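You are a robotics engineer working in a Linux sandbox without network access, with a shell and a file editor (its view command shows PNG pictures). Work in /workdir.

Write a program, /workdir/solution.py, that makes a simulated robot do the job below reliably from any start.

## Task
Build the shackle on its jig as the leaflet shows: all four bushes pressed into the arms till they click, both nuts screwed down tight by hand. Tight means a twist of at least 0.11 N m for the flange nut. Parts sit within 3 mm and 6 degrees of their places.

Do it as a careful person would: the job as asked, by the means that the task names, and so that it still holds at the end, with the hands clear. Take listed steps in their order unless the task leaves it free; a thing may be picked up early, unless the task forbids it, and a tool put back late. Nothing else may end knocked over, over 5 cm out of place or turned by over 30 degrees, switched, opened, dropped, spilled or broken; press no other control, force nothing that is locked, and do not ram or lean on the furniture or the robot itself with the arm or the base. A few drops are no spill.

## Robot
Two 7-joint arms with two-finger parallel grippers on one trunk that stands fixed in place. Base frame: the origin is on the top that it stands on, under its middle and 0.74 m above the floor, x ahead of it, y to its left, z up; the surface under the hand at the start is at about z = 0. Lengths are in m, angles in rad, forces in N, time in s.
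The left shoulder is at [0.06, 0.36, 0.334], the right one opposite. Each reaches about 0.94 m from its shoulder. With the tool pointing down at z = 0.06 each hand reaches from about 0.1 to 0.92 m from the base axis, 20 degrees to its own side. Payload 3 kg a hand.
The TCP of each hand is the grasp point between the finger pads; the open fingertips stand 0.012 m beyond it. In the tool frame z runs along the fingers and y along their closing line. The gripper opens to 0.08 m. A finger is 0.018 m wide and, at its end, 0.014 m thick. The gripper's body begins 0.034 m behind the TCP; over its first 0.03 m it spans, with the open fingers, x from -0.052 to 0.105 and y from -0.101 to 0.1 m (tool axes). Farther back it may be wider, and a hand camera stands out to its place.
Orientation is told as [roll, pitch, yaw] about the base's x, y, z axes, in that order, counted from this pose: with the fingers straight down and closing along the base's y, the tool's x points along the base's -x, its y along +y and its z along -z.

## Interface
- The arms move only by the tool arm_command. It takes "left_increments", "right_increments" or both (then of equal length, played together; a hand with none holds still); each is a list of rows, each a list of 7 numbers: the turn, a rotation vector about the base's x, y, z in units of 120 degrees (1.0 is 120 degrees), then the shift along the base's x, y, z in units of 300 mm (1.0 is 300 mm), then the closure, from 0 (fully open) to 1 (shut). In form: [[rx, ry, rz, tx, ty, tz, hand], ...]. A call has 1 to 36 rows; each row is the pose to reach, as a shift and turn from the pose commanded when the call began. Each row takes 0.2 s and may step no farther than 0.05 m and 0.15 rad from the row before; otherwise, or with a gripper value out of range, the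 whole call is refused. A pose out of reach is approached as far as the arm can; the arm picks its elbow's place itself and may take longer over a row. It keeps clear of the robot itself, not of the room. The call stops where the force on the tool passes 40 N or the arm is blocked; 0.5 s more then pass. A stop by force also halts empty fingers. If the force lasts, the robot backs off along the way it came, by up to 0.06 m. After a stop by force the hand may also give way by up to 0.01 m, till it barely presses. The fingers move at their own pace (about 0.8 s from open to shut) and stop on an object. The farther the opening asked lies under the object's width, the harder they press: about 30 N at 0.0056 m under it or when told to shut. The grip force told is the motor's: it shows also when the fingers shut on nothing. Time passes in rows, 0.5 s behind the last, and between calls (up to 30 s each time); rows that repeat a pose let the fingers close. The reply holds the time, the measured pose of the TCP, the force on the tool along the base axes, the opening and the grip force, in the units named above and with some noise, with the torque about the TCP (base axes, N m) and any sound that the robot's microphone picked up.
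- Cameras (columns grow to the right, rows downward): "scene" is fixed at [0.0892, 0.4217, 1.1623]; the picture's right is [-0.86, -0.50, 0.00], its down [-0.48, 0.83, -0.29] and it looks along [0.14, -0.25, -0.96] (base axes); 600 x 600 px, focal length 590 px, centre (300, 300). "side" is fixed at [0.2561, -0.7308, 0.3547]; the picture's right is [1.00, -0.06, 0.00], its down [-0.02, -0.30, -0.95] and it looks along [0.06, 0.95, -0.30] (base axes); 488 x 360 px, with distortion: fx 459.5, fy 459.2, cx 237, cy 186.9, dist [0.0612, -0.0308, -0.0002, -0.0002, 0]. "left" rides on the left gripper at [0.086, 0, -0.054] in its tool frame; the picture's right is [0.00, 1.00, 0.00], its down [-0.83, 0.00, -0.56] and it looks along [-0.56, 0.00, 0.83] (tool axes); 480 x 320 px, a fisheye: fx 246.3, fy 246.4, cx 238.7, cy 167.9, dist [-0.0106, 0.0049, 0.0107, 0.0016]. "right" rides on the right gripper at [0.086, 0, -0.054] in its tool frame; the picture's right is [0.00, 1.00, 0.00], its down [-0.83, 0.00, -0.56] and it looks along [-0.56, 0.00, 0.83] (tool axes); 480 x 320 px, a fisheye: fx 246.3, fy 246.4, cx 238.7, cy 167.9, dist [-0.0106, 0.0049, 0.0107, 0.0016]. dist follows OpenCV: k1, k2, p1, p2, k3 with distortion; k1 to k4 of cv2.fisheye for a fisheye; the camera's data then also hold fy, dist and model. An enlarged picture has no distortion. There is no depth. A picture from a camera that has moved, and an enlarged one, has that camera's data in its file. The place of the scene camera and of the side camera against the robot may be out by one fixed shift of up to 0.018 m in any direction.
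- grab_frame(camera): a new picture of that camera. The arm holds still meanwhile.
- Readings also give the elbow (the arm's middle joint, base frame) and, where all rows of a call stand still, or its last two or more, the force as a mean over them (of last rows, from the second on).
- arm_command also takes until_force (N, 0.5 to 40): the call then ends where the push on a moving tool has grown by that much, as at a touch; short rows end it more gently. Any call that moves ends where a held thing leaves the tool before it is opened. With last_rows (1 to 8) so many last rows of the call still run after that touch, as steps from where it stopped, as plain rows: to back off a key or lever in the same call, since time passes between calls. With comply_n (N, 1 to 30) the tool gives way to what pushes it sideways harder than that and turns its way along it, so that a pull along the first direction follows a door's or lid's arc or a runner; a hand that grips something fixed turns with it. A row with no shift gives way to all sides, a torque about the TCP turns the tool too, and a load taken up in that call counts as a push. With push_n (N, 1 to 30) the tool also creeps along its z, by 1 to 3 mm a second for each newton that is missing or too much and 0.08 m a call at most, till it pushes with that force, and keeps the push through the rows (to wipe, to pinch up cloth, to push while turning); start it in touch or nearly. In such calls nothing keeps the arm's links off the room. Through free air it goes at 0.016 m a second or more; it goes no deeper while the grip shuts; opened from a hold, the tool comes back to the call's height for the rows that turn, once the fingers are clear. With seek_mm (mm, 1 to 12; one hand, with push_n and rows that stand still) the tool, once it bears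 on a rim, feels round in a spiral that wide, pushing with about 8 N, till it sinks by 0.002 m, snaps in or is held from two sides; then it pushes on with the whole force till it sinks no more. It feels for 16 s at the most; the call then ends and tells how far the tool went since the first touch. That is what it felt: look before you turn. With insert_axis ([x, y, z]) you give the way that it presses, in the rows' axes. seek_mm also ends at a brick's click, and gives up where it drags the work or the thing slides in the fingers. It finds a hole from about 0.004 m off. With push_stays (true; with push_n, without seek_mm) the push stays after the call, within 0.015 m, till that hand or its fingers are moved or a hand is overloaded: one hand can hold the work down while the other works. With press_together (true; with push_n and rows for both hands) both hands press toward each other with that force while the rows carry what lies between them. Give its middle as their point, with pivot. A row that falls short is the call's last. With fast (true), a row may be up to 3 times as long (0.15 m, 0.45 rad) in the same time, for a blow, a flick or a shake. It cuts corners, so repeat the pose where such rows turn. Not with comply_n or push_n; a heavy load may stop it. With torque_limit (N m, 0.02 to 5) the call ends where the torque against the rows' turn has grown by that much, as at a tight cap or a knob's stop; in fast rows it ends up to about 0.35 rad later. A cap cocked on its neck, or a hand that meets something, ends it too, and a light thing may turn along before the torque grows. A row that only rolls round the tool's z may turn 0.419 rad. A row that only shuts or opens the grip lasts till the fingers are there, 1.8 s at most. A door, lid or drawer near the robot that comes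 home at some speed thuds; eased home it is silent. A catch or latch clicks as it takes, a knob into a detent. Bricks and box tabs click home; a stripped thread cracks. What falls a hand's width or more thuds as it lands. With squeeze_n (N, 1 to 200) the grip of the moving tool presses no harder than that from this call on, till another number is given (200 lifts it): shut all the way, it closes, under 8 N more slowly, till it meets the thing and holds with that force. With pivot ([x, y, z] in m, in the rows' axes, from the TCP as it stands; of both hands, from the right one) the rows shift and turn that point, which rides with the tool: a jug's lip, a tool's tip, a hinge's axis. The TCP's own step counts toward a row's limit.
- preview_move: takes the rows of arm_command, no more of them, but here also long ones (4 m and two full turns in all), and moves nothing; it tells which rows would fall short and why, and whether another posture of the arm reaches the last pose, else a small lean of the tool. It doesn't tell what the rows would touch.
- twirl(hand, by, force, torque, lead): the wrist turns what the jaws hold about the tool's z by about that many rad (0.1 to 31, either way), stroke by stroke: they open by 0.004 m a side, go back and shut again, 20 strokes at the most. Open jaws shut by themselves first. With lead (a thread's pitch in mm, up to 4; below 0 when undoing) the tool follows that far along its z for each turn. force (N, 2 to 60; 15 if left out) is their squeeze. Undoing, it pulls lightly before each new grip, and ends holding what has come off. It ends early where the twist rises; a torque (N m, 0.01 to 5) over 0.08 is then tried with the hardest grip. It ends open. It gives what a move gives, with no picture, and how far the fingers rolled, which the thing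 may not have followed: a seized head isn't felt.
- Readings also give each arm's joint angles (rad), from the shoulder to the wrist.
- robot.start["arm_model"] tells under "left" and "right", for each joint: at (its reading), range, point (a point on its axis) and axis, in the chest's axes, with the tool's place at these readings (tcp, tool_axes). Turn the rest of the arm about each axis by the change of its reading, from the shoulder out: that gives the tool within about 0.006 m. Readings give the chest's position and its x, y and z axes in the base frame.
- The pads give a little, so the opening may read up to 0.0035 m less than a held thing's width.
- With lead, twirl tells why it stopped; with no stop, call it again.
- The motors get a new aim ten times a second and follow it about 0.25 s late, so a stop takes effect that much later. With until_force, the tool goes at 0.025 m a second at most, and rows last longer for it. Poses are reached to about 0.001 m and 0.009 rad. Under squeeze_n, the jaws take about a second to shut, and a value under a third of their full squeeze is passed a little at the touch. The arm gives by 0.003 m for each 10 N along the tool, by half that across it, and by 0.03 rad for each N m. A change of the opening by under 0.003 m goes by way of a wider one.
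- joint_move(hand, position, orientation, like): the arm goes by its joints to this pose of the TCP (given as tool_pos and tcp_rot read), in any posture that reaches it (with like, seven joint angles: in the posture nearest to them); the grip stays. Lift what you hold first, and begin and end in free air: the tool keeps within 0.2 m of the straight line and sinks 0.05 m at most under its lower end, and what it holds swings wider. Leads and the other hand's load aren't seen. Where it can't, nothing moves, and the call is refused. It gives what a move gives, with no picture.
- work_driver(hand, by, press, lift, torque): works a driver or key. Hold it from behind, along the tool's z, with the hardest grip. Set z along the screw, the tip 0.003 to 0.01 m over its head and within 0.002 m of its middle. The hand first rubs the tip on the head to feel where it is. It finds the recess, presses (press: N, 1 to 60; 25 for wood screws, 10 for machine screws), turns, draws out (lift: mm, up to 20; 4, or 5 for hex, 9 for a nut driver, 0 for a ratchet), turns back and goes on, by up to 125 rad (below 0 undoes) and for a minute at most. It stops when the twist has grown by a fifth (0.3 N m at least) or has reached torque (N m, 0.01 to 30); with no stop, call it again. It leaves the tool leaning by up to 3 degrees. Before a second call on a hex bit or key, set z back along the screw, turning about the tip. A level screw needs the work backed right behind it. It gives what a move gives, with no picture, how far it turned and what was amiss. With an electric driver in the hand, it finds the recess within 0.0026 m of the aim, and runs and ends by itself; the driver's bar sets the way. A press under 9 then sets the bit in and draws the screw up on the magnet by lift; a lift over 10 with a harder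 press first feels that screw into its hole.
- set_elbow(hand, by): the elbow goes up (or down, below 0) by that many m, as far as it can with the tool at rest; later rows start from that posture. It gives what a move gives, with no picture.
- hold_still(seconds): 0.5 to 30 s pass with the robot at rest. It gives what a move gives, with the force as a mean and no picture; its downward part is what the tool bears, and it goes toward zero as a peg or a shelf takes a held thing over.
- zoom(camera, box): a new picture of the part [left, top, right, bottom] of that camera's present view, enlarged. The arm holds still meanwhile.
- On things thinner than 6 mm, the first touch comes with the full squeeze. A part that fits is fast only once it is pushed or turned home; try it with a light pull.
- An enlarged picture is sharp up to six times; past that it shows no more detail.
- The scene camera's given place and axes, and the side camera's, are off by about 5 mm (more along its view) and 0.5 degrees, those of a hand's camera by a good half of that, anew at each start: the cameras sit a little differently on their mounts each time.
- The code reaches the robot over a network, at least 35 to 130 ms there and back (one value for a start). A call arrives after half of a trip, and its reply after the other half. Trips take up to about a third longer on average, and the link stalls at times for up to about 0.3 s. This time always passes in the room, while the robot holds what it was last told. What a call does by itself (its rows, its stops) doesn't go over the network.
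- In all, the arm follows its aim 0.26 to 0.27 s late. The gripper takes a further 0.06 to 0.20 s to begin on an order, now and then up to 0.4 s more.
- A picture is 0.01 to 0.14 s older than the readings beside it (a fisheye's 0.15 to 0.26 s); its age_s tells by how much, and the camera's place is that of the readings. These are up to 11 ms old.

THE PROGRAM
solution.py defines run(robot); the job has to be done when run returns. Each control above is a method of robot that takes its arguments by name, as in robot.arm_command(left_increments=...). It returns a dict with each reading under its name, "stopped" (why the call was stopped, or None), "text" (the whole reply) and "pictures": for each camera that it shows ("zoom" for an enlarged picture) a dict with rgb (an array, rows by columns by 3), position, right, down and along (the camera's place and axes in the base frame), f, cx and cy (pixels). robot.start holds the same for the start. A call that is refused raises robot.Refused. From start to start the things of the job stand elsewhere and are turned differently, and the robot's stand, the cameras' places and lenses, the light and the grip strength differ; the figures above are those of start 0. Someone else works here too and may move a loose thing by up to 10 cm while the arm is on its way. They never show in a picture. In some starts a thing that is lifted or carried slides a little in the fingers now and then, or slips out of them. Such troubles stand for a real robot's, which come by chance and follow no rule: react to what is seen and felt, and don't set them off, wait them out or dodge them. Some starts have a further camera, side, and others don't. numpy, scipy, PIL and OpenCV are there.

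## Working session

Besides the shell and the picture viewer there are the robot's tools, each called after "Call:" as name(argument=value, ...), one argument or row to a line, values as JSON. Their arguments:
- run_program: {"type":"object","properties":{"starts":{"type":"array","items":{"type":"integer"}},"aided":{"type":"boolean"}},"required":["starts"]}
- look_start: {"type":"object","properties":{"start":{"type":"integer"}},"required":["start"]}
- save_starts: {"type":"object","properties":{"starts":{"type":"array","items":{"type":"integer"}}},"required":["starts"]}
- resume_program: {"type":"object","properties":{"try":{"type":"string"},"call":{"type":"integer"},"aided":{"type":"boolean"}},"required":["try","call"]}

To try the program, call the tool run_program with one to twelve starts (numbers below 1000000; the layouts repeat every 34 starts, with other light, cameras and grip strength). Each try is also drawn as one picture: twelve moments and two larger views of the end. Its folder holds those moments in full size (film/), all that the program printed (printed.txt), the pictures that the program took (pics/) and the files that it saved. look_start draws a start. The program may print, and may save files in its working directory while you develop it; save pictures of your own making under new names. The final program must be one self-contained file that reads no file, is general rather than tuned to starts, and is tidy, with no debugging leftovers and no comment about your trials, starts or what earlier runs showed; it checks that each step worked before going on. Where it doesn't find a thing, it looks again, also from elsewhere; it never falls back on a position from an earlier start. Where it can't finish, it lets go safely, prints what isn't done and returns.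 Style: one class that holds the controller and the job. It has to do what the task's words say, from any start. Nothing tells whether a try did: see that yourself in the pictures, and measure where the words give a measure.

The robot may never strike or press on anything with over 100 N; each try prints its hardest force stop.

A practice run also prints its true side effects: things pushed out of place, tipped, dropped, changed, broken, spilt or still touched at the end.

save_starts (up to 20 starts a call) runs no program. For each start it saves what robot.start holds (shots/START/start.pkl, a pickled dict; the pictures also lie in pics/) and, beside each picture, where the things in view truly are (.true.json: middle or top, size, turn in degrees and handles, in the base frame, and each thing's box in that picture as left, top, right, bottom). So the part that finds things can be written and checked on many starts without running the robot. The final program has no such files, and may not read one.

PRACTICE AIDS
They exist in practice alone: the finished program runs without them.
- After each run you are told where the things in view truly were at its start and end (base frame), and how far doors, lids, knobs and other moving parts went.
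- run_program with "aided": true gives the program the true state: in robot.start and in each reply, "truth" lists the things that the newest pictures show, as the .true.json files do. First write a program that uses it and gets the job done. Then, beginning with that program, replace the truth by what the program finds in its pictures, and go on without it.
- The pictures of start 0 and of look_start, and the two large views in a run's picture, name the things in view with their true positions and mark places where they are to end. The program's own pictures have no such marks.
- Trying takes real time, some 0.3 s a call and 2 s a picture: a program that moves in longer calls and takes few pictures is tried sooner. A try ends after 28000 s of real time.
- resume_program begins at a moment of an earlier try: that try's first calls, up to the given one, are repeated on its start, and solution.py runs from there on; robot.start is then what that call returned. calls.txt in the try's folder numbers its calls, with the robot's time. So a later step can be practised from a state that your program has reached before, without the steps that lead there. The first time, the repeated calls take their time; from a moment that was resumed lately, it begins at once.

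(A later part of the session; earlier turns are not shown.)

```bash
cd /workdir && ls && wc -l src/*
```

```text
cal.npy
cal_left.npy
dv.py
eng0.py
fitjig.py
fitparts.py
lib0.py
mo0.py
mont.py
mos.py
mt.py
pics
runs
shots
solution.py
src
start0
t1.py
t2.py
t3.py
t4.py
t5.py
t6.py
t7.py
t8.py
tab.py
tru.py
v
  192 src/a_geo.py
  341 src/b_vision.py
  206 src/c_motion.py
   70 src/d_look.py
   13 src/z_probe.py
  822 total
```

```bash
cd /workdir && cat src/a_geo.py
```

```text
"""Builds the shackle on its jig, with the hand cameras and the sense of force.

Lengths are in mm, angles in rad. A pose is a 4 x 4 matrix, in the base frame unless told otherwise.
"""
from itertools import product
from types import SimpleNamespace as Record

import cv2
import numpy as np
from numpy import pi, radians
from numpy.linalg import inv, norm
from scipy.optimize import least_squares
from scipy.spatial.transform import Rotation


# ---------------------------------------------------------------- poses

def frame(axes=np.eye(3), origin=(0, 0, 0)):
    pose = np.eye(4)
    pose[:3, :3], pose[:3, 3] = axes, origin
    return pose


def shift(x=0, y=0, z=0):
    return frame(origin=(x, y, z))


def turn(axis, angle):
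    i, j = {'x': (1, 2), 'y': (2, 0), 'z': (0, 1)}[axis]
    pose = np.eye(4)
    pose[i, i] = pose[j, j] = np.cos(angle)
    pose[j, i], pose[i, j] = np.sin(angle), -np.sin(angle)
    return pose


def nudge(step):
    """The pose of a shift and a rotation vector."""
    return frame(Rotation.from_rotvec(step[3:]).as_matrix(), step[:3])


def difference(start, end):
    """The shift and the rotation vector from one pose to another, along the base's axes."""
    return end[:3, 3] - start[:3, 3], Rotation.from_matrix(end[:3, :3] @ start[:3, :3].T).as_rotvec()


def carry(pose, points):
    return np.asarray(points) @ pose[:3, :3].T + pose[:3, 3]


def lean(pose):
    """The angle between a pose's z and straight up."""
    return np.arccos(np.clip(pose[2, 2], -1, 1))


# ---------------------------------------------------------------- shapes

def tube(radius, low, high, x=0, y=0, hole=False):
    return Record(sides=0, x=x, y=y, a=radius, b=radius, low=low, high=high, hole=hole)


def hexagon(flats, low, high, x=0, hole=False):
    return Record(sides=6, x=x, y=0, a=flats / 2, b=flats / 2, low=low, high=high, hole=hole)


def block(half_x, half_y, low, high, x=0, y=0):
    return Record(sides=4, x=x, y=y, a=half_x, b=half_y, low=low, high=high, hole=False)


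def distance(solids, points):
    """How far each point lies outside the solids at least; below zero inside them."""
    x, y, z = points[..., 0], points[..., 1], points[..., 2]
    result = np.full(x.shape, 1e3, x.dtype)
    for solid in solids:
        u, v = np.abs(x - solid.x), np.abs(y - solid.y)
        if solid.sides == 4:
            across = np.maximum(u - solid.a, v - solid.b)
        elif solid.sides == 6:
            across = np.maximum(u, 0.5 * u + 0.866 * v) - solid.a
        else:
            across = np.sqrt(u * u + v * v) - solid.a
        if solid.hole:
            result = np.maximum(result, -np.maximum(across, np.maximum(solid.low - z, z - solid.high - 1) - 1))
        else:
            result = np.minimum(result, np.maximum(across, np.maximum(solid.low - z, z - solid.high)))
    return result


def line(start, end, step):
    """Points along a line, each with the line's direction."""
    start, way = np.array(start, float), np.subtract(end, start)
    count = max(1, round(norm(way) / step))
    return np.c_[start + np.outer((np.arange(count) + 0.5) / count, way), np.tile(way / norm(way), (count, 1))]


def corners(solid):
    if solid.sides == 4:
        return np.array([(1, 1), (-1, 1), (-1, -1), (1, -1)]) * (solid.a, solid.b) + (solid.x, solid.y)
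    angles = pi / 6 + pi / 3 * np.arange(solid.sides)
    return np.c_[np.cos(angles), np.sin(angles)] * solid.a / 0.866 + (solid.x, solid.y)


def rim(solid, z, step):
    """Points round a solid at one height, each with the rim's direction."""
    if solid.sides:
        ends = corners(solid)
        return np.vstack([line((*ends[i - 1], z), (*ends[i], z), step) for i in range(solid.sides)])
    angles = np.linspace(0, 2 * pi, max(8, round(2 * pi * solid.a / step)), endpoint=False)
    cos, sin = np.cos(angles), np.sin(angles)
    return np.c_[solid.x + solid.a * cos, solid.y + solid.a * sin, z + 0 * cos, -sin, cos, 0 * cos]


def skin(solids, step):
    """Points all over the surface of the solids."""
    points = []
    for solid in (each for each in solids if not each.hole):
        for z in np.linspace(solid.low, solid.high, 2 + int((solid.high - solid.low) / step)):
            points += [rim(solid, z, step)[:, :3], [(*corner, z) for corner in corners(solid)] or np.zeros((0, 3))]
        xs, ys = (np.linspace(-half, half, 3 + 2 * int(half / step / 2))[1:-1] for half in (solid.a, solid.b))
        faces = np.array(list(product(xs + solid.x, ys + solid.y, (solid.low, solid.high))))
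        points.append(faces[distance([solid], faces) < 0.1])
    points = np.vstack(points)
    return points[distance(solids, points) > -0.5]


def shape(solids, step, marks=()):
    """A thing's model: its solids (holes last), the edges that pictures show, and points on its surface."""
    edges = [rim(mark, mark.high, step) for mark in marks]
    for solid in solids:
        edges += [rim(solid, z, step) for z in (solid.low, solid.high)]
        edges += [line((*corner, solid.low), (*corner, solid.high), step) for corner in corners(solid)]
    edges = np.vstack(edges)
    return Record(solids=solids, marks=marks, step=step, edges=edges[distance(solids, edges[:, :3]) > -0.3],
                  skin=skin(solids, 3 * step))


HALF_SPAN = 55.6
ENDS = (-HALF_SPAN, HALF_SPAN)
PLATE = 12
SOCKET_TOP = 19.85
BOLT_LENGTH = 91.6
BOARD = [block(115, 115, 0, PLATE)] + [block(20, 7, PLATE, 20, 71, y) for y in (-27, 27)]
PEG_ROW = (-70, 8.5, 73.5)
SHAPES = {
    'bolt': shape([hexagon(19.3, 0, 8.4), tube(13.6, 8.4, 10.6), tube(6, 10.6, 88), tube(5, 88, BOLT_LENGTH)], 1.2),
    'bush': shape([tube(10, 0, 12.6), tube(15.1, 12.6, 19.6), tube(6.5, 0, 19.6, hole=True)], 1.2),
    'nut': shape([tube(13.1, 0, 2.6), hexagon(19, 2.6, 13), tube(6.5, 0, 13, hole=True)], 1.2),
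    'arm': shape([block(45, 10.9, 0.5, 13.7)] + [tube(17, 0, 14.2, x) for x in ENDS]
                 + [tube(10.5, 0, 14.2, x, hole=True) for x in ENDS], 1.8),
    'spacer': shape([block(45, 4.2, 5, 17)] + [tube(12.6, 0, 22, x) for x in ENDS]
                    + [tube(7.3, 0, 22, x, hole=True) for x in ENDS], 1.8),
    'jig': shape([block(100, 49.6, 0, PLATE)] + [tube(18.1, PLATE, SOCKET_TOP, x) for x in ENDS]
                 + [hexagon(20.35, PLATE + 1, SOCKET_TOP, x, hole=True) for x in ENDS], 2.2,
                 [tube(2.66, PLATE, 14.7, x, y) for x, y in product((-90.95, 90.95), (-40.45, 40.45))]
                 + [block(35.2, 5.48, PLATE, 12.1, 0, 41.33)]),
    'spacer board': shape(BOARD + [tube(5.8, PLATE, 20, -72, -y) for y in PEG_ROW], 2.5),
    'bolt board': shape(BOARD + [tube(5.8, PLATE, 20, -72, y) for y in PEG_ROW]
                        + [tube(16.5, PLATE, 20, 0, y) for y in (-44, 44)]
                        + [tube(11.5, PLATE + 1, 20, 0, y, hole=True) for y in (-44, 44)], 2.5),
    'leaflet': shape([block(210, 150, -3, 0, y=150)], 5),
}
ROBOT = ([tube(73, 0, 340, 60, y) for y in (-360, 360)] + [block(75, 100, 0, 25, 0, y) for y in (-360, 360)]
         + [tube(60, 0, 36), tube(35, 36, 85), block(60, 32, 85, 115, 22)])
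ROBOT_SKIN = skin(ROBOT, 12)

DOWN = turn('y', pi)
CAMERA_TILT = -0.597
MOUNT = shift(86, 0, -54) @ turn('y', CAMERA_TILT) @ turn('z', pi / 2)
PAD_HALF, PAD_END = 9, 12.5
HAND_BODY = [block(21, 103, -50, -34), block(26, 103, -75, -50), block(32, 103, -114, -75),
             block(11, 16, -82, -46, -41), block(18, 14, -83, -49, 89.5), block(14, 14, -100, -79, 42),
             block(10, 14, -90, -70, 65), tube(46, -165, -112), block(25, 50, -162, -112, 0, 49),
             tube(60, -267, -165)]


def fingers(width):
    """The solids of the fingers at an opening, in the tool's frame."""
    layers = ((PAD_HALF, 7.5, -7, PAD_END), (10.5, 11, -22, -7), (10.5, 14, -34, -22))
    return [block(half, thick, low, high, 0, side * (width / 2 + thick))
            for side in (-1, 1) for half, thick, low, high in layers]


def tool(point, yaw=0, pitch=0):
    """A tool pose; a pitch over zero puts the camera on the upper side."""
    return shift(*point) @ turn('z', yaw) @ turn('y', pitch) @ DOWN


def viewpoint(point, yaw, pitch, reach):
    """The tool pose whose camera has a point in the middle of its picture, that far away."""
    pose = tool((0, 0, 0), yaw, pitch)
    return shift(*(np.array(point) - carry(pose @ MOUNT, (0, 0, reach)))) @ pose
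```

```bash
cd /workdir && cat src/b_vision.py
```

```text
# ---------------------------------------------------------------- edges in pictures

RAY = np.r_[0.6:12:0.7, 12:110:2.4].astype('f4')


def project(picture, points):
    """The pixels of points given in the camera's frame."""
    return points[..., :2] / np.maximum(points[..., 2:], 1) * picture.f + picture.centre


def sample(image, pixels):
    grid = np.clip(pixels, -9, 9999).astype('f4').reshape(-1, pixels.shape[-2], 2)
    return cv2.remap(image, grid, None, cv2.INTER_LINEAR).reshape(pixels.shape[:-1] + image.shape[2:])


def find_edges(picture):
    """Gives a picture its edge field (normals at doubled angle) and its crests.

    Its mask is 0 where the fingers hide the view, 1 where a known thing explains it and 2 elsewhere.
    """
    image = cv2.GaussianBlur(np.log(picture.rgb.astype('f4') + 25), (0, 0), 1)
    across, down = (cv2.Sobel(image, cv2.CV_32F, *order) / 8 for order in ((1, 0), (0, 1)))
    field = np.dstack([(across * across - down * down).sum(2), 2 * (across * down).sum(2)])
    strength = np.sqrt(norm(field, axis=2, keepdims=True))
    picture.faint = 0.006 + 2 * float(np.median(strength))
    picture.field = field / (strength + 1e-6)
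    angle = np.arctan2(field[..., 1], field[..., 0]) / 2
    pixels, normals = np.indices(angle.shape, 'f4')[::-1].transpose(1, 2, 0), np.dstack([np.cos(angle), np.sin(angle)])
    strength = strength[..., 0]
    picture.crest = (strength >= sample(strength, pixels + normals)) & (strength > sample(strength, pixels - normals))
    picture.free = np.pad(np.full(np.subtract(field.shape[:2], 6), 2, 'u1'), 3)
    blank(picture, fingers(picture.width) + HAND_BODY[:1], picture.tool, 0)


def blank(picture, solids, pose, mark=1, filled=True):
    """Takes solids, or only their rims, out of what a picture is searched for."""
    placed, mask = inv(picture.camera) @ pose, np.full_like(picture.free, 2)
    for solid in solids:
        rims = [np.c_[corners(solid), [z] * solid.sides] if solid.sides else rim(solid, z, solid.a / 3)[:, :3]
                for z in (solid.low, solid.high)]
        rims = np.clip(project(picture, carry(placed, rims)), -9999, 9999).round().astype('i4')
        if filled:
            rims = [cv2.convexHull(np.vstack(rims))]
            cv2.fillConvexPoly(mask, rims[0], mark)
        cv2.polylines(mask, list(rims), True, mark, 4 if filled else 2)
    picture.free = np.minimum(picture.free, mask)
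    picture.field[mask < 2] = 0
    picture.sharp = None


def explain(pictures, thing):
    """Takes a known thing out of the pictures; of a plate only the rim, as parts may lie on it."""
    model, plates = SHAPES[thing.kind], int(thing.kind in PLATES)
    for picture in pictures:
        blank(picture, model.solids[:plates], thing.pose, filled=False)
        blank(picture, [*model.solids[plates:], *model.marks], thing.pose)


def ridges(picture, blur):
    """The crests of the edge field, strong and faint ones alike, each widened by that many pixels."""
    strength = np.hypot(picture.field[..., 0], picture.field[..., 1])
    field = picture.field * (picture.crest * strength / (strength * strength + picture.faint ** 2))[..., None]
    return cv2.GaussianBlur(field, (0, 0), blur) * np.float32(2.5 * blur)


def outline(model, picture, placed):
    """The model's edge points that a picture shows, with the model placed so in the camera's frame."""
    eye, edges = inv(placed)[:3, 3], [model.edges]
    for solid in model.solids:
        if not solid.sides and not solid.hole:
            way = eye[:2] - (solid.x, solid.y)
            for side in (-1, 1):
                angle = np.arctan2(way[1], way[0]) + side * np.arccos(min(1, solid.a / (norm(way) + 1e-6)))
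                spot = (solid.x + solid.a * np.cos(angle), solid.y + solid.a * np.sin(angle))
                edges.append(line((*spot, solid.low), (*spot, solid.high), model.step))
    edges = np.vstack(edges)
    edges = edges[sample(picture.free, project(picture, carry(placed, edges[:, :3]))) > 0]
    rays = eye - edges[:, :3]
    rays /= norm(rays, axis=1, keepdims=True)
    steep = np.abs((rays * edges[:, 3:]).sum(1)) < 0.93
    points, rays = edges[steep, None, :3].astype('f4'), rays[steep, None].astype('f4')
    return edges[steep][(distance(model.solids, points + RAY[:, None] * rays) > -0.3).all(1)]


def trace(picture, edges, placed):
    """Pixels and unit normals of edge points, for one pose in the camera's frame or a stack of them."""
    axes, origin = np.swapaxes(placed[..., :3, :3], -1, -2), placed[..., None, :3, 3]
    pixels = project(picture, edges[:, :3] @ axes + origin)
    along = project(picture, (edges[:, :3] + 0.1 * edges[:, 3:]) @ axes + origin) - pixels
    return pixels, along[..., ::-1] * (-1, 1) / (norm(along, axis=-1, keepdims=True) + 1e-9)


def response(field, pixels, normals):
    """How strongly the field shows edges with these normals at these pixels."""
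    found, u, v = sample(field, pixels), normals[..., 0], normals[..., 1]
    return found[..., 0] * (u * u - v * v) + found[..., 1] * 2 * u * v


def match(picture, pixels, normals, reach):
    """For each point, how far along its normal the likeliest edge lies, and how clear that edge is."""
    step = max(0.5, reach / 30)
    offsets = step * np.arange(-np.ceil(reach / step) - 1, np.ceil(reach / step) + 2)
    profile = np.maximum(0, response(picture.field, pixels[:, None] + offsets[:, None] * normals[:, None],
                                     normals[:, None]))
    before, here, after = profile[:, :-2], profile[:, 1:-1], profile[:, 2:]
    clear = here / (here + picture.faint) * ((here >= before) & (here > after)) * np.exp(-(offsets[1:-1] / reach) ** 2)
    best = np.arange(len(pixels)), clear.argmax(1)
    bend = np.minimum(before[best] - 2 * here[best] + after[best], -1e-9)
    return offsets[1:-1][best[1]] + step * np.clip((before[best] - after[best]) / (2 * bend), -0.5, 0.5), clear[best]


def fit(model, pictures, place, spread, reaches, start=0):
    """Fits a model to the edges of pictures.

    place(values) gives the model's pose in each camera's frame; the values are expected to lie within
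    spread of zero. Edges are sought within each of the reaches in turn. Returns the values.
    """
    spread = np.array(spread, float)
    values, unit = start + 0 * spread, np.eye(len(spread))
    for count, reach in enumerate(reaches):
        poses = place(values)
        varied = [place(values + 1e-3 * spread * row) for row in unit]
        if count % 3 == 0:
            outlines = [outline(model, picture, pose) for picture, pose in zip(pictures, poses)]
        rows = []
        for i, (picture, edges) in enumerate(zip(pictures, outlines)):
            if len(edges) > 5:
                wide = max(1.6, reach * picture.f / max(poses[i][2, 3], 50))
                pixels, normals = trace(picture, edges, poses[i])
                moved = np.array([project(picture, carry(each[i], edges[:, :3])) for each in varied]) - pixels
                offsets, clear = match(picture, pixels, normals, wide)
                rows.append(np.c_[offsets, clear, np.full(len(edges), wide), (moved * normals).sum(2).T * 1e3])
        if not rows:
            break
        rows = np.vstack(rows)
        offsets, clear, wide, effect = rows[:, 0], rows[:, 1], rows[:, 2], rows[:, 3:]
        step = np.zeros(len(values))
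        for tight in (1, 2, 3, 3):
            weight = clear / (1 + ((effect @ step - offsets) * tight / wide) ** 2) ** 2 / wide ** 2
            step = np.linalg.solve(effect.T @ (weight[:, None] * effect) + unit,
                                   effect.T @ (weight * offsets) - values / spread)
        values = values + step * spread
    return values


def clearness(kind, pose, pictures):
    """How clearly the pictures show a thing's outline at a pose, from 0 to 1."""
    total, count = 0, len(SHAPES[kind].edges) / 10
    for picture in pictures:
        placed = inv(picture.camera) @ pose
        edges = outline(SHAPES[kind], picture, placed)
        if len(edges) > 5:
            if picture.sharp is None:
                picture.sharp = ridges(picture, max(1.1, 0.35 * picture.f / max(placed[2, 3], 80)))
            pixels, normals = trace(picture, edges, placed)
            total += np.minimum(1, response(picture.sharp, pixels, normals)).sum()
            count += sample(picture.free, pixels).sum() / 2
    return total / count


def refine(kind, pose, pictures, spread, reaches, pivot=None):
    """Fits a thing's pose, which may shift along and turn about the pivot's axes by about the spread."""
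    pivot = shift(*carry(pose, middle(kind))) if pivot is None else pivot
    views, rest = [inv(picture.camera) @ pivot for picture in pictures], inv(pivot) @ pose

    def place(values):
        moved = nudge(values) @ rest
        return [view @ moved for view in views]

    pose = pivot @ nudge(fit(SHAPES[kind], pictures, place, spread, reaches)) @ rest
    return Record(kind=kind, pose=pose, clear=clearness(kind, pose, pictures))


def search(kind, pose, pictures, trials, blur):
    """The one among trial poses, all near that pose, whose outline the pictures bear out best."""
    scores = np.zeros(len(trials))
    for picture in pictures:
        view = inv(picture.camera)
        edges = outline(SHAPES[kind], picture, view @ pose)
        if len(edges) > 5:
            field = ridges(picture, max(0.7, blur * picture.f / (view @ pose)[2, 3]))
            edges = edges[::1 + len(edges) // 150]
            scores += response(field, *trace(picture, edges, view @ np.array(trials))).mean(1)
    return trials[scores.argmax()]


def shifted(pose, reach, step):
    """The pose at all places of a level grid round it."""
    steps = np.arange(-reach, reach + step / 2, step)
    return [shift(x, y) @ pose for x, y in product(steps, steps)]


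def middle(kind):
    return np.array((0, 0, SHAPES[kind].skin[:, 2].max() / 2))


def showing(pictures, point, radius):
    """Those of the pictures that show something within that radius of a point."""
    def shows(picture):
        local = carry(inv(picture.camera), point)
        return local[2] > 0 and np.abs(project(picture, local) - 240).max() < 240 + radius * picture.f / local[2]
    return [picture for picture in pictures if shows(picture)]


# ---------------------------------------------------------------- searching the table

FLAT = (3, 3, 1e-3, 1e-5, 1e-5, 0.2)
LOOSE = (3, 3, 3, 0.1, 0.1, 0.2)
CELL, LEVEL, BORDER = 2, 4, 110
AREA = np.array(((20, -700), (620, 700)))


def edge_maps(pictures):
    """From pictures taken straight down: gives, for a level and one of 8 directions, a map of its edges."""
    size = (AREA[1] - AREA[0]) // CELL + 2 * BORDER
    sources, maps = [], {}
    for picture in pictures:
        shrink = picture.camera[2, 3] / picture.f / CELL
        angle = 2 * np.arctan2(picture.camera[1, 0], picture.camera[0, 0])
        mixing = np.array(((np.cos(angle), np.sin(angle)), (np.sin(angle), -np.cos(angle))), 'f4')
        layers = np.dstack([ridges(picture, 0.7 / shrink) @ mixing, picture.free / np.float32(2)])
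        sources.append((picture, shrink, cv2.resize(layers, None, fx=shrink, fy=shrink, interpolation=cv2.INTER_AREA)))

    def level_maps(level):
        total = np.zeros((*size, 3), 'f4')
        grid = np.array(((0, CELL, AREA[0, 0] - CELL * BORDER), (CELL, 0, AREA[0, 1] - CELL * BORDER),
                         (0, 0, level * LEVEL), (0, 0, 1)), float)
        for picture, shrink, layers in sources:
            u, v = (picture.centre + 0.5) * shrink - 0.5
            warp = np.array(((picture.f * shrink, 0, u), (0, picture.f * shrink, v), (0, 0, 1)))
            warp = warp @ inv(picture.camera)[:3] @ grid
            ends = np.array(list(product((0, len(layers)), (0, len(layers)), (1,)))) @ inv(warp).T
            ends = np.clip(ends[:, :2] / ends[:, 2:], 0, size[::-1]).astype(int)
            (left, top), (right, bottom) = ends.min(0), ends.max(0)
            if left < right and top < bottom:
                total[top:bottom, left:right] += cv2.warpPerspective(
                    layers, warp @ ((1, 0, left), (0, 1, top), (0, 0, 1)), (right - left, bottom - top),
                    flags=cv2.INTER_LINEAR | cv2.WARP_INVERSE_MAP)
        u, v = (100 * total[..., i] / (total[..., 2] + 0.3) for i in (0, 1))
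        return [np.clip(cv2.addWeighted(u, np.cos(a), v, np.sin(a), 0), -30, 90).astype('i1')
                for a in np.arange(8) * pi / 4]

    def get(level, direction):
        if level not in maps:
            maps[level] = level_maps(level)
        return maps[level][direction]

    return get


def top_edges(kind, rest):
    """The edges that a thing resting so shows from above, in the axes of its support."""
    overhead = Record(f=1, centre=np.array((2, 2)), free=np.ones((5, 5), 'u1'))
    edges = outline(SHAPES[kind], overhead, inv(shift(z=3000) @ DOWN) @ rest)
    edges = np.c_[carry(rest, edges[:, :3]), edges[:, 3:] @ rest[:3, :3].T]
    taken = np.unique(np.round(edges[:, :2] / SHAPES[kind].step), axis=0, return_inverse=True)[1].ravel()
    order = np.argsort(-edges[:, 2], kind='stable')
    edges = edges[np.sort(order[np.unique(taken[order], return_index=True)[1]])]
    edges = edges[edges[:, 2] < 108]
    return edges[np.linspace(0, len(edges) - 1, min(len(edges), 90)).astype(int)]


def scan(maps, kind, rest, heights, yaws, count):
    """The likeliest poses, each with its score, of a thing that rests so on one of the heights."""
    size = (AREA[1] - AREA[0]) // CELL
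    edges, poses = top_edges(kind, rest), []
    best, which = np.zeros(size, 'i2'), np.zeros(size, 'i2')
    for height, yaw in product(heights, yaws):
        pose = shift(z=height) @ turn('z', yaw)
        points = np.round(carry(pose, edges[:, :3]) / (CELL, CELL, LEVEL)).astype(int) + (BORDER, BORDER, 0)
        directions = np.round((np.arctan2(edges[:, 4], edges[:, 3]) + yaw + pi / 2) * 8 / pi).astype(int) % 8
        total = np.zeros(size, 'i2')
        for (i, j, level), direction in zip(points, directions):
            total += maps(level, direction)[i:i + size[0], j:j + size[1]]
        which[total > best] = len(poses)
        best = np.maximum(best, total)
        poses.append(pose @ rest)
    peaks = np.argwhere((best == cv2.dilate(best, np.ones((11, 11), 'u1'))) & (best > 0))
    peaks = peaks[np.argsort(-best[tuple(peaks.T)])[:count]]
    return [(best[i, j] / 100 / len(edges), shift(*(AREA[0] + CELL * np.array((i, j)))) @ poses[which[i, j]])
            for i, j in peaks]


def resting(kind, axis='y', degrees=0):
    """The pose of a part that is tipped so far and lies on a level top, with its middle over the origin."""
    pose = turn(axis, radians(degrees)) @ shift(*-middle(kind))
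    return shift(z=-carry(pose, SHAPES[kind].skin)[:, 2].min()) @ pose


def rest(kind, axis, degrees, heights, span, step, spread=FLAT):
    return Record(kind=kind, pose=resting(kind, axis, degrees), heights=heights, spread=spread,
                  yaws=radians(np.arange(0, span, step)))


KIT = {'bolt': 2, 'arm': 2, 'bush': 4, 'spacer': 1, 'nut': 2}
PLATES = ('jig', 'bolt board', 'spacer board')
TOPS = (0, PLATE)
LONG_PARTS = [rest('arm', 'y', 0, (0, PLATE, 20), 180, 3), rest('spacer', 'y', 0, TOPS, 180, 3, LOOSE),
              rest('spacer', 'y', 7, (0,), 360, 3, LOOSE)]
ROUND_PARTS = [rest('bolt', 'y', 0, TOPS, 60, 15), rest('bush', 'y', 0, TOPS, 1, 1), rest('bush', 'y', 180, TOPS, 1, 1),
               rest('nut', 'y', 0, TOPS, 60, 10), rest('nut', 'y', 180, TOPS, 60, 15)]
TIPPED_PARTS = ([rest('bolt', 'y', 95, TOPS, 360, 4, LOOSE), rest('arm', 'y', 7, TOPS, 360, 3, LOOSE),
                 rest('arm', 'x', 90, TOPS, 180, 3, LOOSE), rest('spacer', 'x', 90, TOPS, 180, 3, LOOSE)]
                + [rest('bush', 'y', degrees, TOPS, 360, 15, LOOSE) for degrees in (35, 66, 90, 145)]
                + [rest('nut', 'y', degrees, TOPS, 360, 15, LOOSE) for degrees in (45, 105, 140)])


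def lies_at_rest(kind, pose, things):
    """Whether a part touches the table or one of the things without reaching into any."""
    points = carry(pose, SHAPES[kind].skin)
    gaps = np.min([points[:, 2], distance(ROBOT, points) + 12]
                  + [distance(SHAPES[thing.kind].solids, carry(inv(thing.pose), points)) for thing in things], 0)
    return -4 < gaps.min() < 3.5 and (gaps < -1.5).mean() < 0.08


def find_parts(pictures, known, wanted, log=None):
    """Finds up to so many parts of each kind among the known things, the clearest first."""
    found, wanted = [], dict(wanted)
    for picture in pictures:
        blank(picture, ROBOT, np.eye(4))
    for thing in known:
        explain(pictures, thing)
    for rests, least in ((LONG_PARTS, 0.42), (ROUND_PARTS, 0.42), (LONG_PARTS + ROUND_PARTS + TIPPED_PARTS, 0.2)):
        maps, offers = edge_maps(pictures), []
        for way in (each for each in rests if wanted.get(each.kind)):
            poses = [pose for _, pose in scan(maps, way.kind, way.pose, way.heights, way.yaws, 24)
                     if lies_at_rest(way.kind, pose, known + found)]
            for pose in poses[:wanted[way.kind] + 3]:
                views = showing(pictures, carry(pose, middle(way.kind)), 25)
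                offers.append((refine(way.kind, pose, views, way.spread, (3, 2, 1.5, 1, 1)), views))
        for offer, views in sorted(offers, key=lambda pair: -pair[0].clear):
            ok = (offer.clear > least and wanted[offer.kind] and lies_at_rest(offer.kind, offer.pose, known + found)
                    and clearness(offer.kind, offer.pose, views) > 0.85 * offer.clear)
            if log is not None: log.append((offer, ok))
            if ok:
                wanted[offer.kind] -= 1
                found.append(offer)
                explain(pictures, offer)
    return found
```

```bash
cd /workdir && cat src/c_motion.py src/d_look.py
```

```text
SIDES = {'left': 1, 'right': -1}
OTHER = {'left': 'right', 'right': 'left'}
OPEN = 80


class ShackleBuilder:
    """Controls the robot and does the job. A step that fails raises RuntimeError."""

    def __init__(self, robot):
        self.robot = robot
        self.now = robot.start
        self.heard = ''
        self.lens = {hand: robot.start['pictures'][hand] for hand in SIDES}
        self.links = {hand: {key: np.array(value) for key, value in robot.start['arm_model'][hand].items()}
                      for hand in SIDES}
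        self.chest = 1000 * np.array(robot.start['chest position'])
        self.mount = {hand: MOUNT for hand in SIDES}
        self.opening = {hand: OPEN for hand in SIDES}
        self.held = {hand: None for hand in SIDES}
        self.things = []
        self.jig = {}

    # ------------------------------------------------------------ readings

    def call(self, control, **arguments):
        try:
            self.now = getattr(self.robot, control)(**arguments)
        except self.robot.Refused as refusal:
            raise RuntimeError(f'{control} was refused: {refusal}') from refusal
        self.heard += self.now['text']

    def pose(self, hand):
        axes = Rotation.from_euler('xyz', self.now[hand + '_tcp_rot']).as_matrix()
        return frame(axes, 1000 * np.array(self.now[hand + '_tool_pos'])) @ DOWN

    def joints(self, hand):
        return np.array(self.now[hand + '_joint angles'])

    def width(self, hand):
        return 1000 * self.now[hand + '_gripper_width']

    def force(self, hand):
        return np.array(self.now[hand + '_ft_force'])

    # ------------------------------------------------------------ kinematics and clearance

    def chain(self, hand, angles):
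        """For rows of joint angles: a point on each joint's axis, these axes, and the tool's pose."""
        links, count = self.links[hand], len(angles)
        axes, origin = np.tile(np.eye(3), (count, 1, 1)), np.tile(self.chest, (count, 1))
        points, spindles = np.zeros((2, count, 7, 3))
        for i, (point, axis) in enumerate(zip(1000 * links['point'], links['axis'])):
            points[:, i], spindles[:, i] = axes @ point + origin, axes @ axis
            axes = axes @ Rotation.from_rotvec(np.outer(angles[:, i] - links['at'][i], axis)).as_matrix()
            origin = points[:, i] - axes @ point
        poses = np.tile(np.eye(4), (count, 1, 1))
        poses[:, :3, :3], poses[:, :3, 3] = axes @ links['tool_axes'].T, axes @ (1000 * links['tcp']) + origin
        return points, spindles, poses

    def postures(self, hand, goals, angles=None, rounds=36):
        """Joint angles for tool poses, with the elbow up, and how strained each is (inf if out of reach)."""
        goals, links = np.array(goals), self.links[hand]
        low, high = (links['range'] + (0.08, -0.08)).T
        if angles is None:
            wrists = goals[:, :3, 3] - 200 * goals[:, :3, 2] - 1000 * links['point'][0]
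            angles = np.tile([0, 0.1, 0, 2.2, 0, 0.7, 0], (len(goals), 1))
            angles[:, 0] = np.arctan2(wrists[:, 1], wrists[:, 0]) * links['axis'][0][2]
            _, spindles, poses = self.chain(hand, angles)
            rest = poses[:, :3, :3].transpose(0, 2, 1) @ goals[:, :3, :3]
            roll = np.arctan2(rest[:, 1, 0] - rest[:, 0, 1], rest[:, 0, 0] + rest[:, 1, 1])
            roll *= np.sign(spindles[0, 6] @ poses[0, :3, 2])
            middle = (low[6] + high[6]) / 2
            angles[:, 6] = (roll - middle + pi) % (2 * pi) - pi + middle
        for count in range(rounds):
            points, spindles, poses = self.chain(hand, angles)
            twist = Rotation.from_matrix(goals[:, :3, :3] @ poses[:, :3, :3].transpose(0, 2, 1)).as_rotvec()
            error = np.c_[goals[:, :3, 3] - poses[:, :3, 3], 200 * twist][..., None]
            effect = np.concatenate([np.cross(spindles, poses[:, None, :3, 3] - points), 200 * spindles], 2)
            pull = (-0.2 * angles * (0, 0, 1, 0, 0.1, 0, 0) * (count < rounds - 10))[..., None]
            for _ in range(2):
                jacobian = effect.transpose(0, 2, 1)
                step = pull + effect @ np.linalg.solve(jacobian @ effect + 200 * np.eye(6), error - jacobian @ pull)
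                step = step[..., 0]
                effect = effect * ~((angles >= high) & (step > 0) | (angles <= low) & (step < 0))[..., None]
            angles = np.clip(angles + step / np.maximum(1, np.abs(step).max(1, keepdims=True) / 0.4), low, high)
        margin = np.minimum(angles - low, high - angles)
        strain = (np.maximum(0, 1 - margin / (0.3, 0.2, 0.3, 0.2, 0.3, 0.3, 0.4)) ** 2).sum(1)
        strain += np.abs(angles[:, 2]) + 0.2 * np.abs(angles[:, 4]) + 3 * np.maximum(0, 0.9 - angles[:, 3])
        return angles, np.where(norm(error, axis=(1, 2)) < 0.5, strain, np.inf)

    def obstacles(self, without=()):
        """Points on everything that stands on the table."""
        return np.vstack([ROBOT_SKIN] + [carry(thing.pose, SHAPES[thing.kind].skin) for thing in self.things
                                         if not any(thing is each for each in (*without, *self.held.values()))])

    @staticmethod
    def hand_gap(pose, opening, points):
        """The room between a hand at a pose and the table or the points."""
        solids = HAND_BODY + fingers(opening)
        up, gap = pose[2, :3], np.inf
        for solid in solids:
            across = solid.a * abs(up[0]) + solid.b * abs(up[1]) if solid.sides else solid.a * norm(up[:2])
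            along = min(up[2] * solid.low, up[2] * solid.high)
            gap = min(gap, pose[2, 3] + up[0] * solid.x + up[1] * solid.y + along - across)
        local = carry(inv(pose), points)
        local = local[(np.abs(local - (25, 0, -125)) < (115, 130, 170)).all(1)]
        return min(gap, distance(solids, local).min(initial=25))

    def arm_gap(self, hand, angles, points):
        """The room between the wrist and forearm at rows of joint angles and the table or the points."""
        joints = self.chain(hand, np.atleast_2d(angles))[0]
        balls = np.vstack([joints[:, 4] + part * (joints[:, 3] - joints[:, 4]) for part in (0, 0.25, 0.5)])
        points = points[points[:, 2] > balls[:, 2].min() - 110]
        return min(balls[:, 2].min(), *(norm(points - ball, axis=1).min(initial=200) for ball in balls)) - 85

    def reachable(self, hand, offers, opening=OPEN):
        """Of pairs of a cost and a tool pose, those that the hand can take with room to spare, best first."""
        points = self.obstacles()
        angles, strains = self.postures(hand, [pose for _, pose in offers])
        found = [Record(cost=cost + strain, pose=pose, angles=row)
                 for (cost, pose), row, strain in zip(offers, angles, strains)
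                 if strain < np.inf and self.hand_gap(pose, opening, points) > 15 and self.arm_gap(hand, row, points) > 0]
        return sorted(found, key=lambda offer: offer.cost)

    # ------------------------------------------------------------ moves

    def play(self, hand, steps, **options):
        """One call, from pairs of a shift and a rotation vector."""
        closure = 1 - self.opening[hand] / OPEN
        rows = [np.r_[spin / radians(120), way / 300, closure].tolist() for way, spin in steps]
        self.call('arm_command', **{hand + '_increments': rows}, **options)

    def glide(self, hand, path, pace=46, rest=0, **options):
        """Goes through poses in straight lines; tells whether nothing stopped the hand."""
        poses = [self.pose(hand)]
        for goal in path:
            start = poses[-1]
            way, spin = difference(start, goal)
            count = 1 + int(max(norm(way) / pace, norm(spin) / 0.135))
            for part in np.arange(1, count + 1) / count:
                poses.append(frame(Rotation.from_rotvec(part * spin).as_matrix() @ start[:3, :3],
                                   start[:3, 3] + part * way))
        poses = poses[1:] + [poses[-1]] * rest
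        start = self.pose(hand)
        while poses:
            steps = []
            while poses and len(steps) < 36 and (not steps or norm(steps[-1][1]) < 2.8):
                last = poses.pop(0)
                steps.append(difference(start, last))
            self.play(hand, steps, **options)
            if self.now['stopped'] or any('out of reach' in key for key in self.now):
                return False
            start = last
        return True

    def settle(self, hand, goal, within=0.3):
        """Trims the hand's pose till it reads as the goal."""
        for _ in range(4):
            way, spin = difference(self.pose(hand), goal)
            if norm(way) < within and norm(spin) < within / 80:
                return
            self.glide(hand, [goal], pace=15, rest=1)
        if norm(difference(self.pose(hand), goal)[0]) > 1 + 2 * within:
            raise RuntimeError(f'the {hand} hand does not get to its place')

    def set_opening(self, hand, opening, **options):
        self.opening[hand] = opening
        self.play(hand, [np.zeros((2, 3))] * 2, **options)

    def route(self, hand, goal):
        """Poses up from where the hand is, across by the joints, and down to the goal, clear of all things."""
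        points, start, held = self.obstacles(), self.pose(hand), self.held[hand]
        angles, strain = self.postures(hand, [goal])
        if np.isinf(strain[0]):
            raise RuntimeError(f'the {hand} hand cannot reach there')
        load = carry(inv(held.grasp), SHAPES[held.kind].skin[::5]) if held else np.zeros((1, 3))
        for height in range(150, 460, 50):
            ends = [shift(z=max(0, height - pose[2, 3])) @ pose for pose in (start, goal)]
            first, last = self.postures(hand, ends, np.array([self.joints(hand), angles[0]]), 12)[0]
            sweep = np.linspace(first, last, 2 + int(np.abs(last - first).max() / 0.12))
            path = self.chain(hand, sweep)[2]
            path[:, 2, 3] = np.maximum(path[:, 2, 3], height)
            path[0], path[-1] = ends
            if self.arm_gap(hand, sweep[1:-1:2] if len(sweep) > 2 else sweep, points) > 0 and all(
                    self.hand_gap(pose, OPEN, points) > 20 and carry(pose, load)[:, 2].min() > 120
                    for pose in path[1:-1]):
                return [path[0], *path[2:-1:2], path[-1], goal]
        raise RuntimeError(f'the {hand} hand finds no free way')

    def travel(self, hand, goal, within=0.5):
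        """Takes a hand to a pose in free air, with the other one out of its way."""
        other = OTHER[hand]
        if not self.held[other] and SIDES[other] * self.pose(other)[1, 3] < min(560, 520 - SIDES[hand] * goal[1, 3]):
            self.park(other)
        self.cross(hand, goal)
        self.settle(hand, goal, within)

    def cross(self, hand, goal):
        for _ in range(2):
            if self.glide(hand, self.route(hand, goal), rest=1):
                return
        raise RuntimeError(f'the {hand} hand was held up on its way')

    def park(self, hand):
        self.cross(hand, tool((260, 660 * SIDES[hand], 380), 0.6 * SIDES[hand]))

    # ------------------------------------------------------------ pictures

    def look(self, hand, point, radius):
        """An enlarged picture of what lies that near to a point, from where the hand is."""
        lens, pose = self.lens[hand], self.pose(hand)
        x, y, z = carry(inv(pose @ self.mount[hand]), point)
        aside = np.hypot(x, y) + 1e-9
        scale = lens['f'] * np.arctan2(aside, z) / aside
        half = np.clip(1.08 * lens['f'] * np.arctan2(radius, norm((x, y, z))), 30, 158)
        u, v = np.clip((lens['cx'] + scale * x, lens['cy'] + scale * y), half, (480 - half, 320 - half))
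        reply = self.robot.zoom(camera=hand, box=[int(u - half), int(v - half), int(u + half), int(v + half)])
        shot = reply['pictures']['zoom']
        picture = Record(rgb=shot['rgb'], f=shot['f'], centre=np.array((shot['cx'], shot['cy'])) - 0.5,
                         hand=hand, tool=pose, width=self.width(hand), camera=pose @ self.mount[hand])
        find_edges(picture)
        return picture

    def photograph_table(self):
        """Pictures of the whole work area, straight down from six places."""
        pictures = []
        for hand, side in SIDES.items():
            for y in side * np.array((100, 300, 500)):
                self.travel(hand, viewpoint((350, y, 0), 0, -CAMERA_TILT, 480), 2)
                pictures += [self.look(hand, (350 + dx, y + dy, 0), 165) for dx, dy in product((-170, 120), (-150, 150))]
        return pictures

    def find_fixtures(self, pictures):
        """Finds the jig, the leaflet and both kit boards."""
        maps = edge_maps(pictures)

        def places(kind, lying, degrees, count):
            return [pose for _, pose in scan(maps, kind, lying, [0], radians(degrees), count)]

        def fitted(kind, pose):
            views = showing(pictures, pose[:3, 3], 100)
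            return refine(kind, pose, views, FLAT, (7, 5, 3, 2, 2), shift(*pose[:3, 3]))

        self.things = [fitted('jig', places('jig', np.eye(4), range(0, 360, 3), 1)[0]),
                       fitted('leaflet', places('leaflet', turn('z', -pi / 2) @ turn('x', 1.1), range(-25, 26), 1)[0])]
        first, *others = places('spacer board', np.eye(4), range(-45, 45, 2), 30)
        boards = [first] + [pose for pose in others if norm(pose[:3, 3] - first[:3, 3]) > 220][:1]
        self.things += max(([fitted(kind, pose) for kind, pose in zip(kinds, boards)]
                            for kinds in (PLATES[1:], PLATES[:0:-1])), key=lambda pair: sum(each.clear for each in pair))

    def calibrate(self, hand):
        """Learns from four views of the jig how a hand's camera sits, and where the jig is for that hand."""
        jig, pictures, seen = self.things[0].pose, [], []
        views = []
        for yaw in radians((0, 90, 180, 270)):
            offers = [(abs(aside) + abs(pitch), viewpoint(carry(jig, (0, 0, 15)), yaw + aside, pitch, 270))
                      for aside, pitch in product((-0.35, 0, 0.35), (-0.2, 0, 0.25, 0.5))]
            views += self.reachable(hand, offers)[:1]
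        for view in sorted(views, key=lambda view: view.angles[6]):
            self.travel(hand, view.pose, 2)
            pair = [self.look(hand, carry(jig, (x, 0, 15)), 58) for x in (-52, 52)]
            seen += [inv(pair[0].camera) @ search('jig', jig, pair, shifted(jig, 16, 1.6), 1)] * 2
            pictures += pair
        spread = np.array((5, 5, 0.01, 1e-5, 1e-5, 0.02, 3, 3, 3, 0.005, 0.005, 0.005))

        def place(values):
            mount, pose = MOUNT @ nudge(values[6:]), jig @ nudge(values[:6])
            return np.array([inv(picture.tool @ mount) @ pose for picture in pictures])

        rough = least_squares(lambda x: np.r_[(place(x * spread) - seen)[:, :3, 3].ravel(), x], 0 * spread).x * spread
        values, clear, _ = fit(SHAPES['jig'], pictures, place, spread, (3, 2, 1.5, 1, 0.7, 0.5, 0.5), rough)
        if len(views) < 3 or clear < 0.25:
            raise RuntimeError(f'the {hand} camera does not make out the jig')
        self.mount[hand], self.jig[hand] = MOUNT @ nudge(values[6:]), jig @ nudge(values[:6])
        return pictures, values, clear
```

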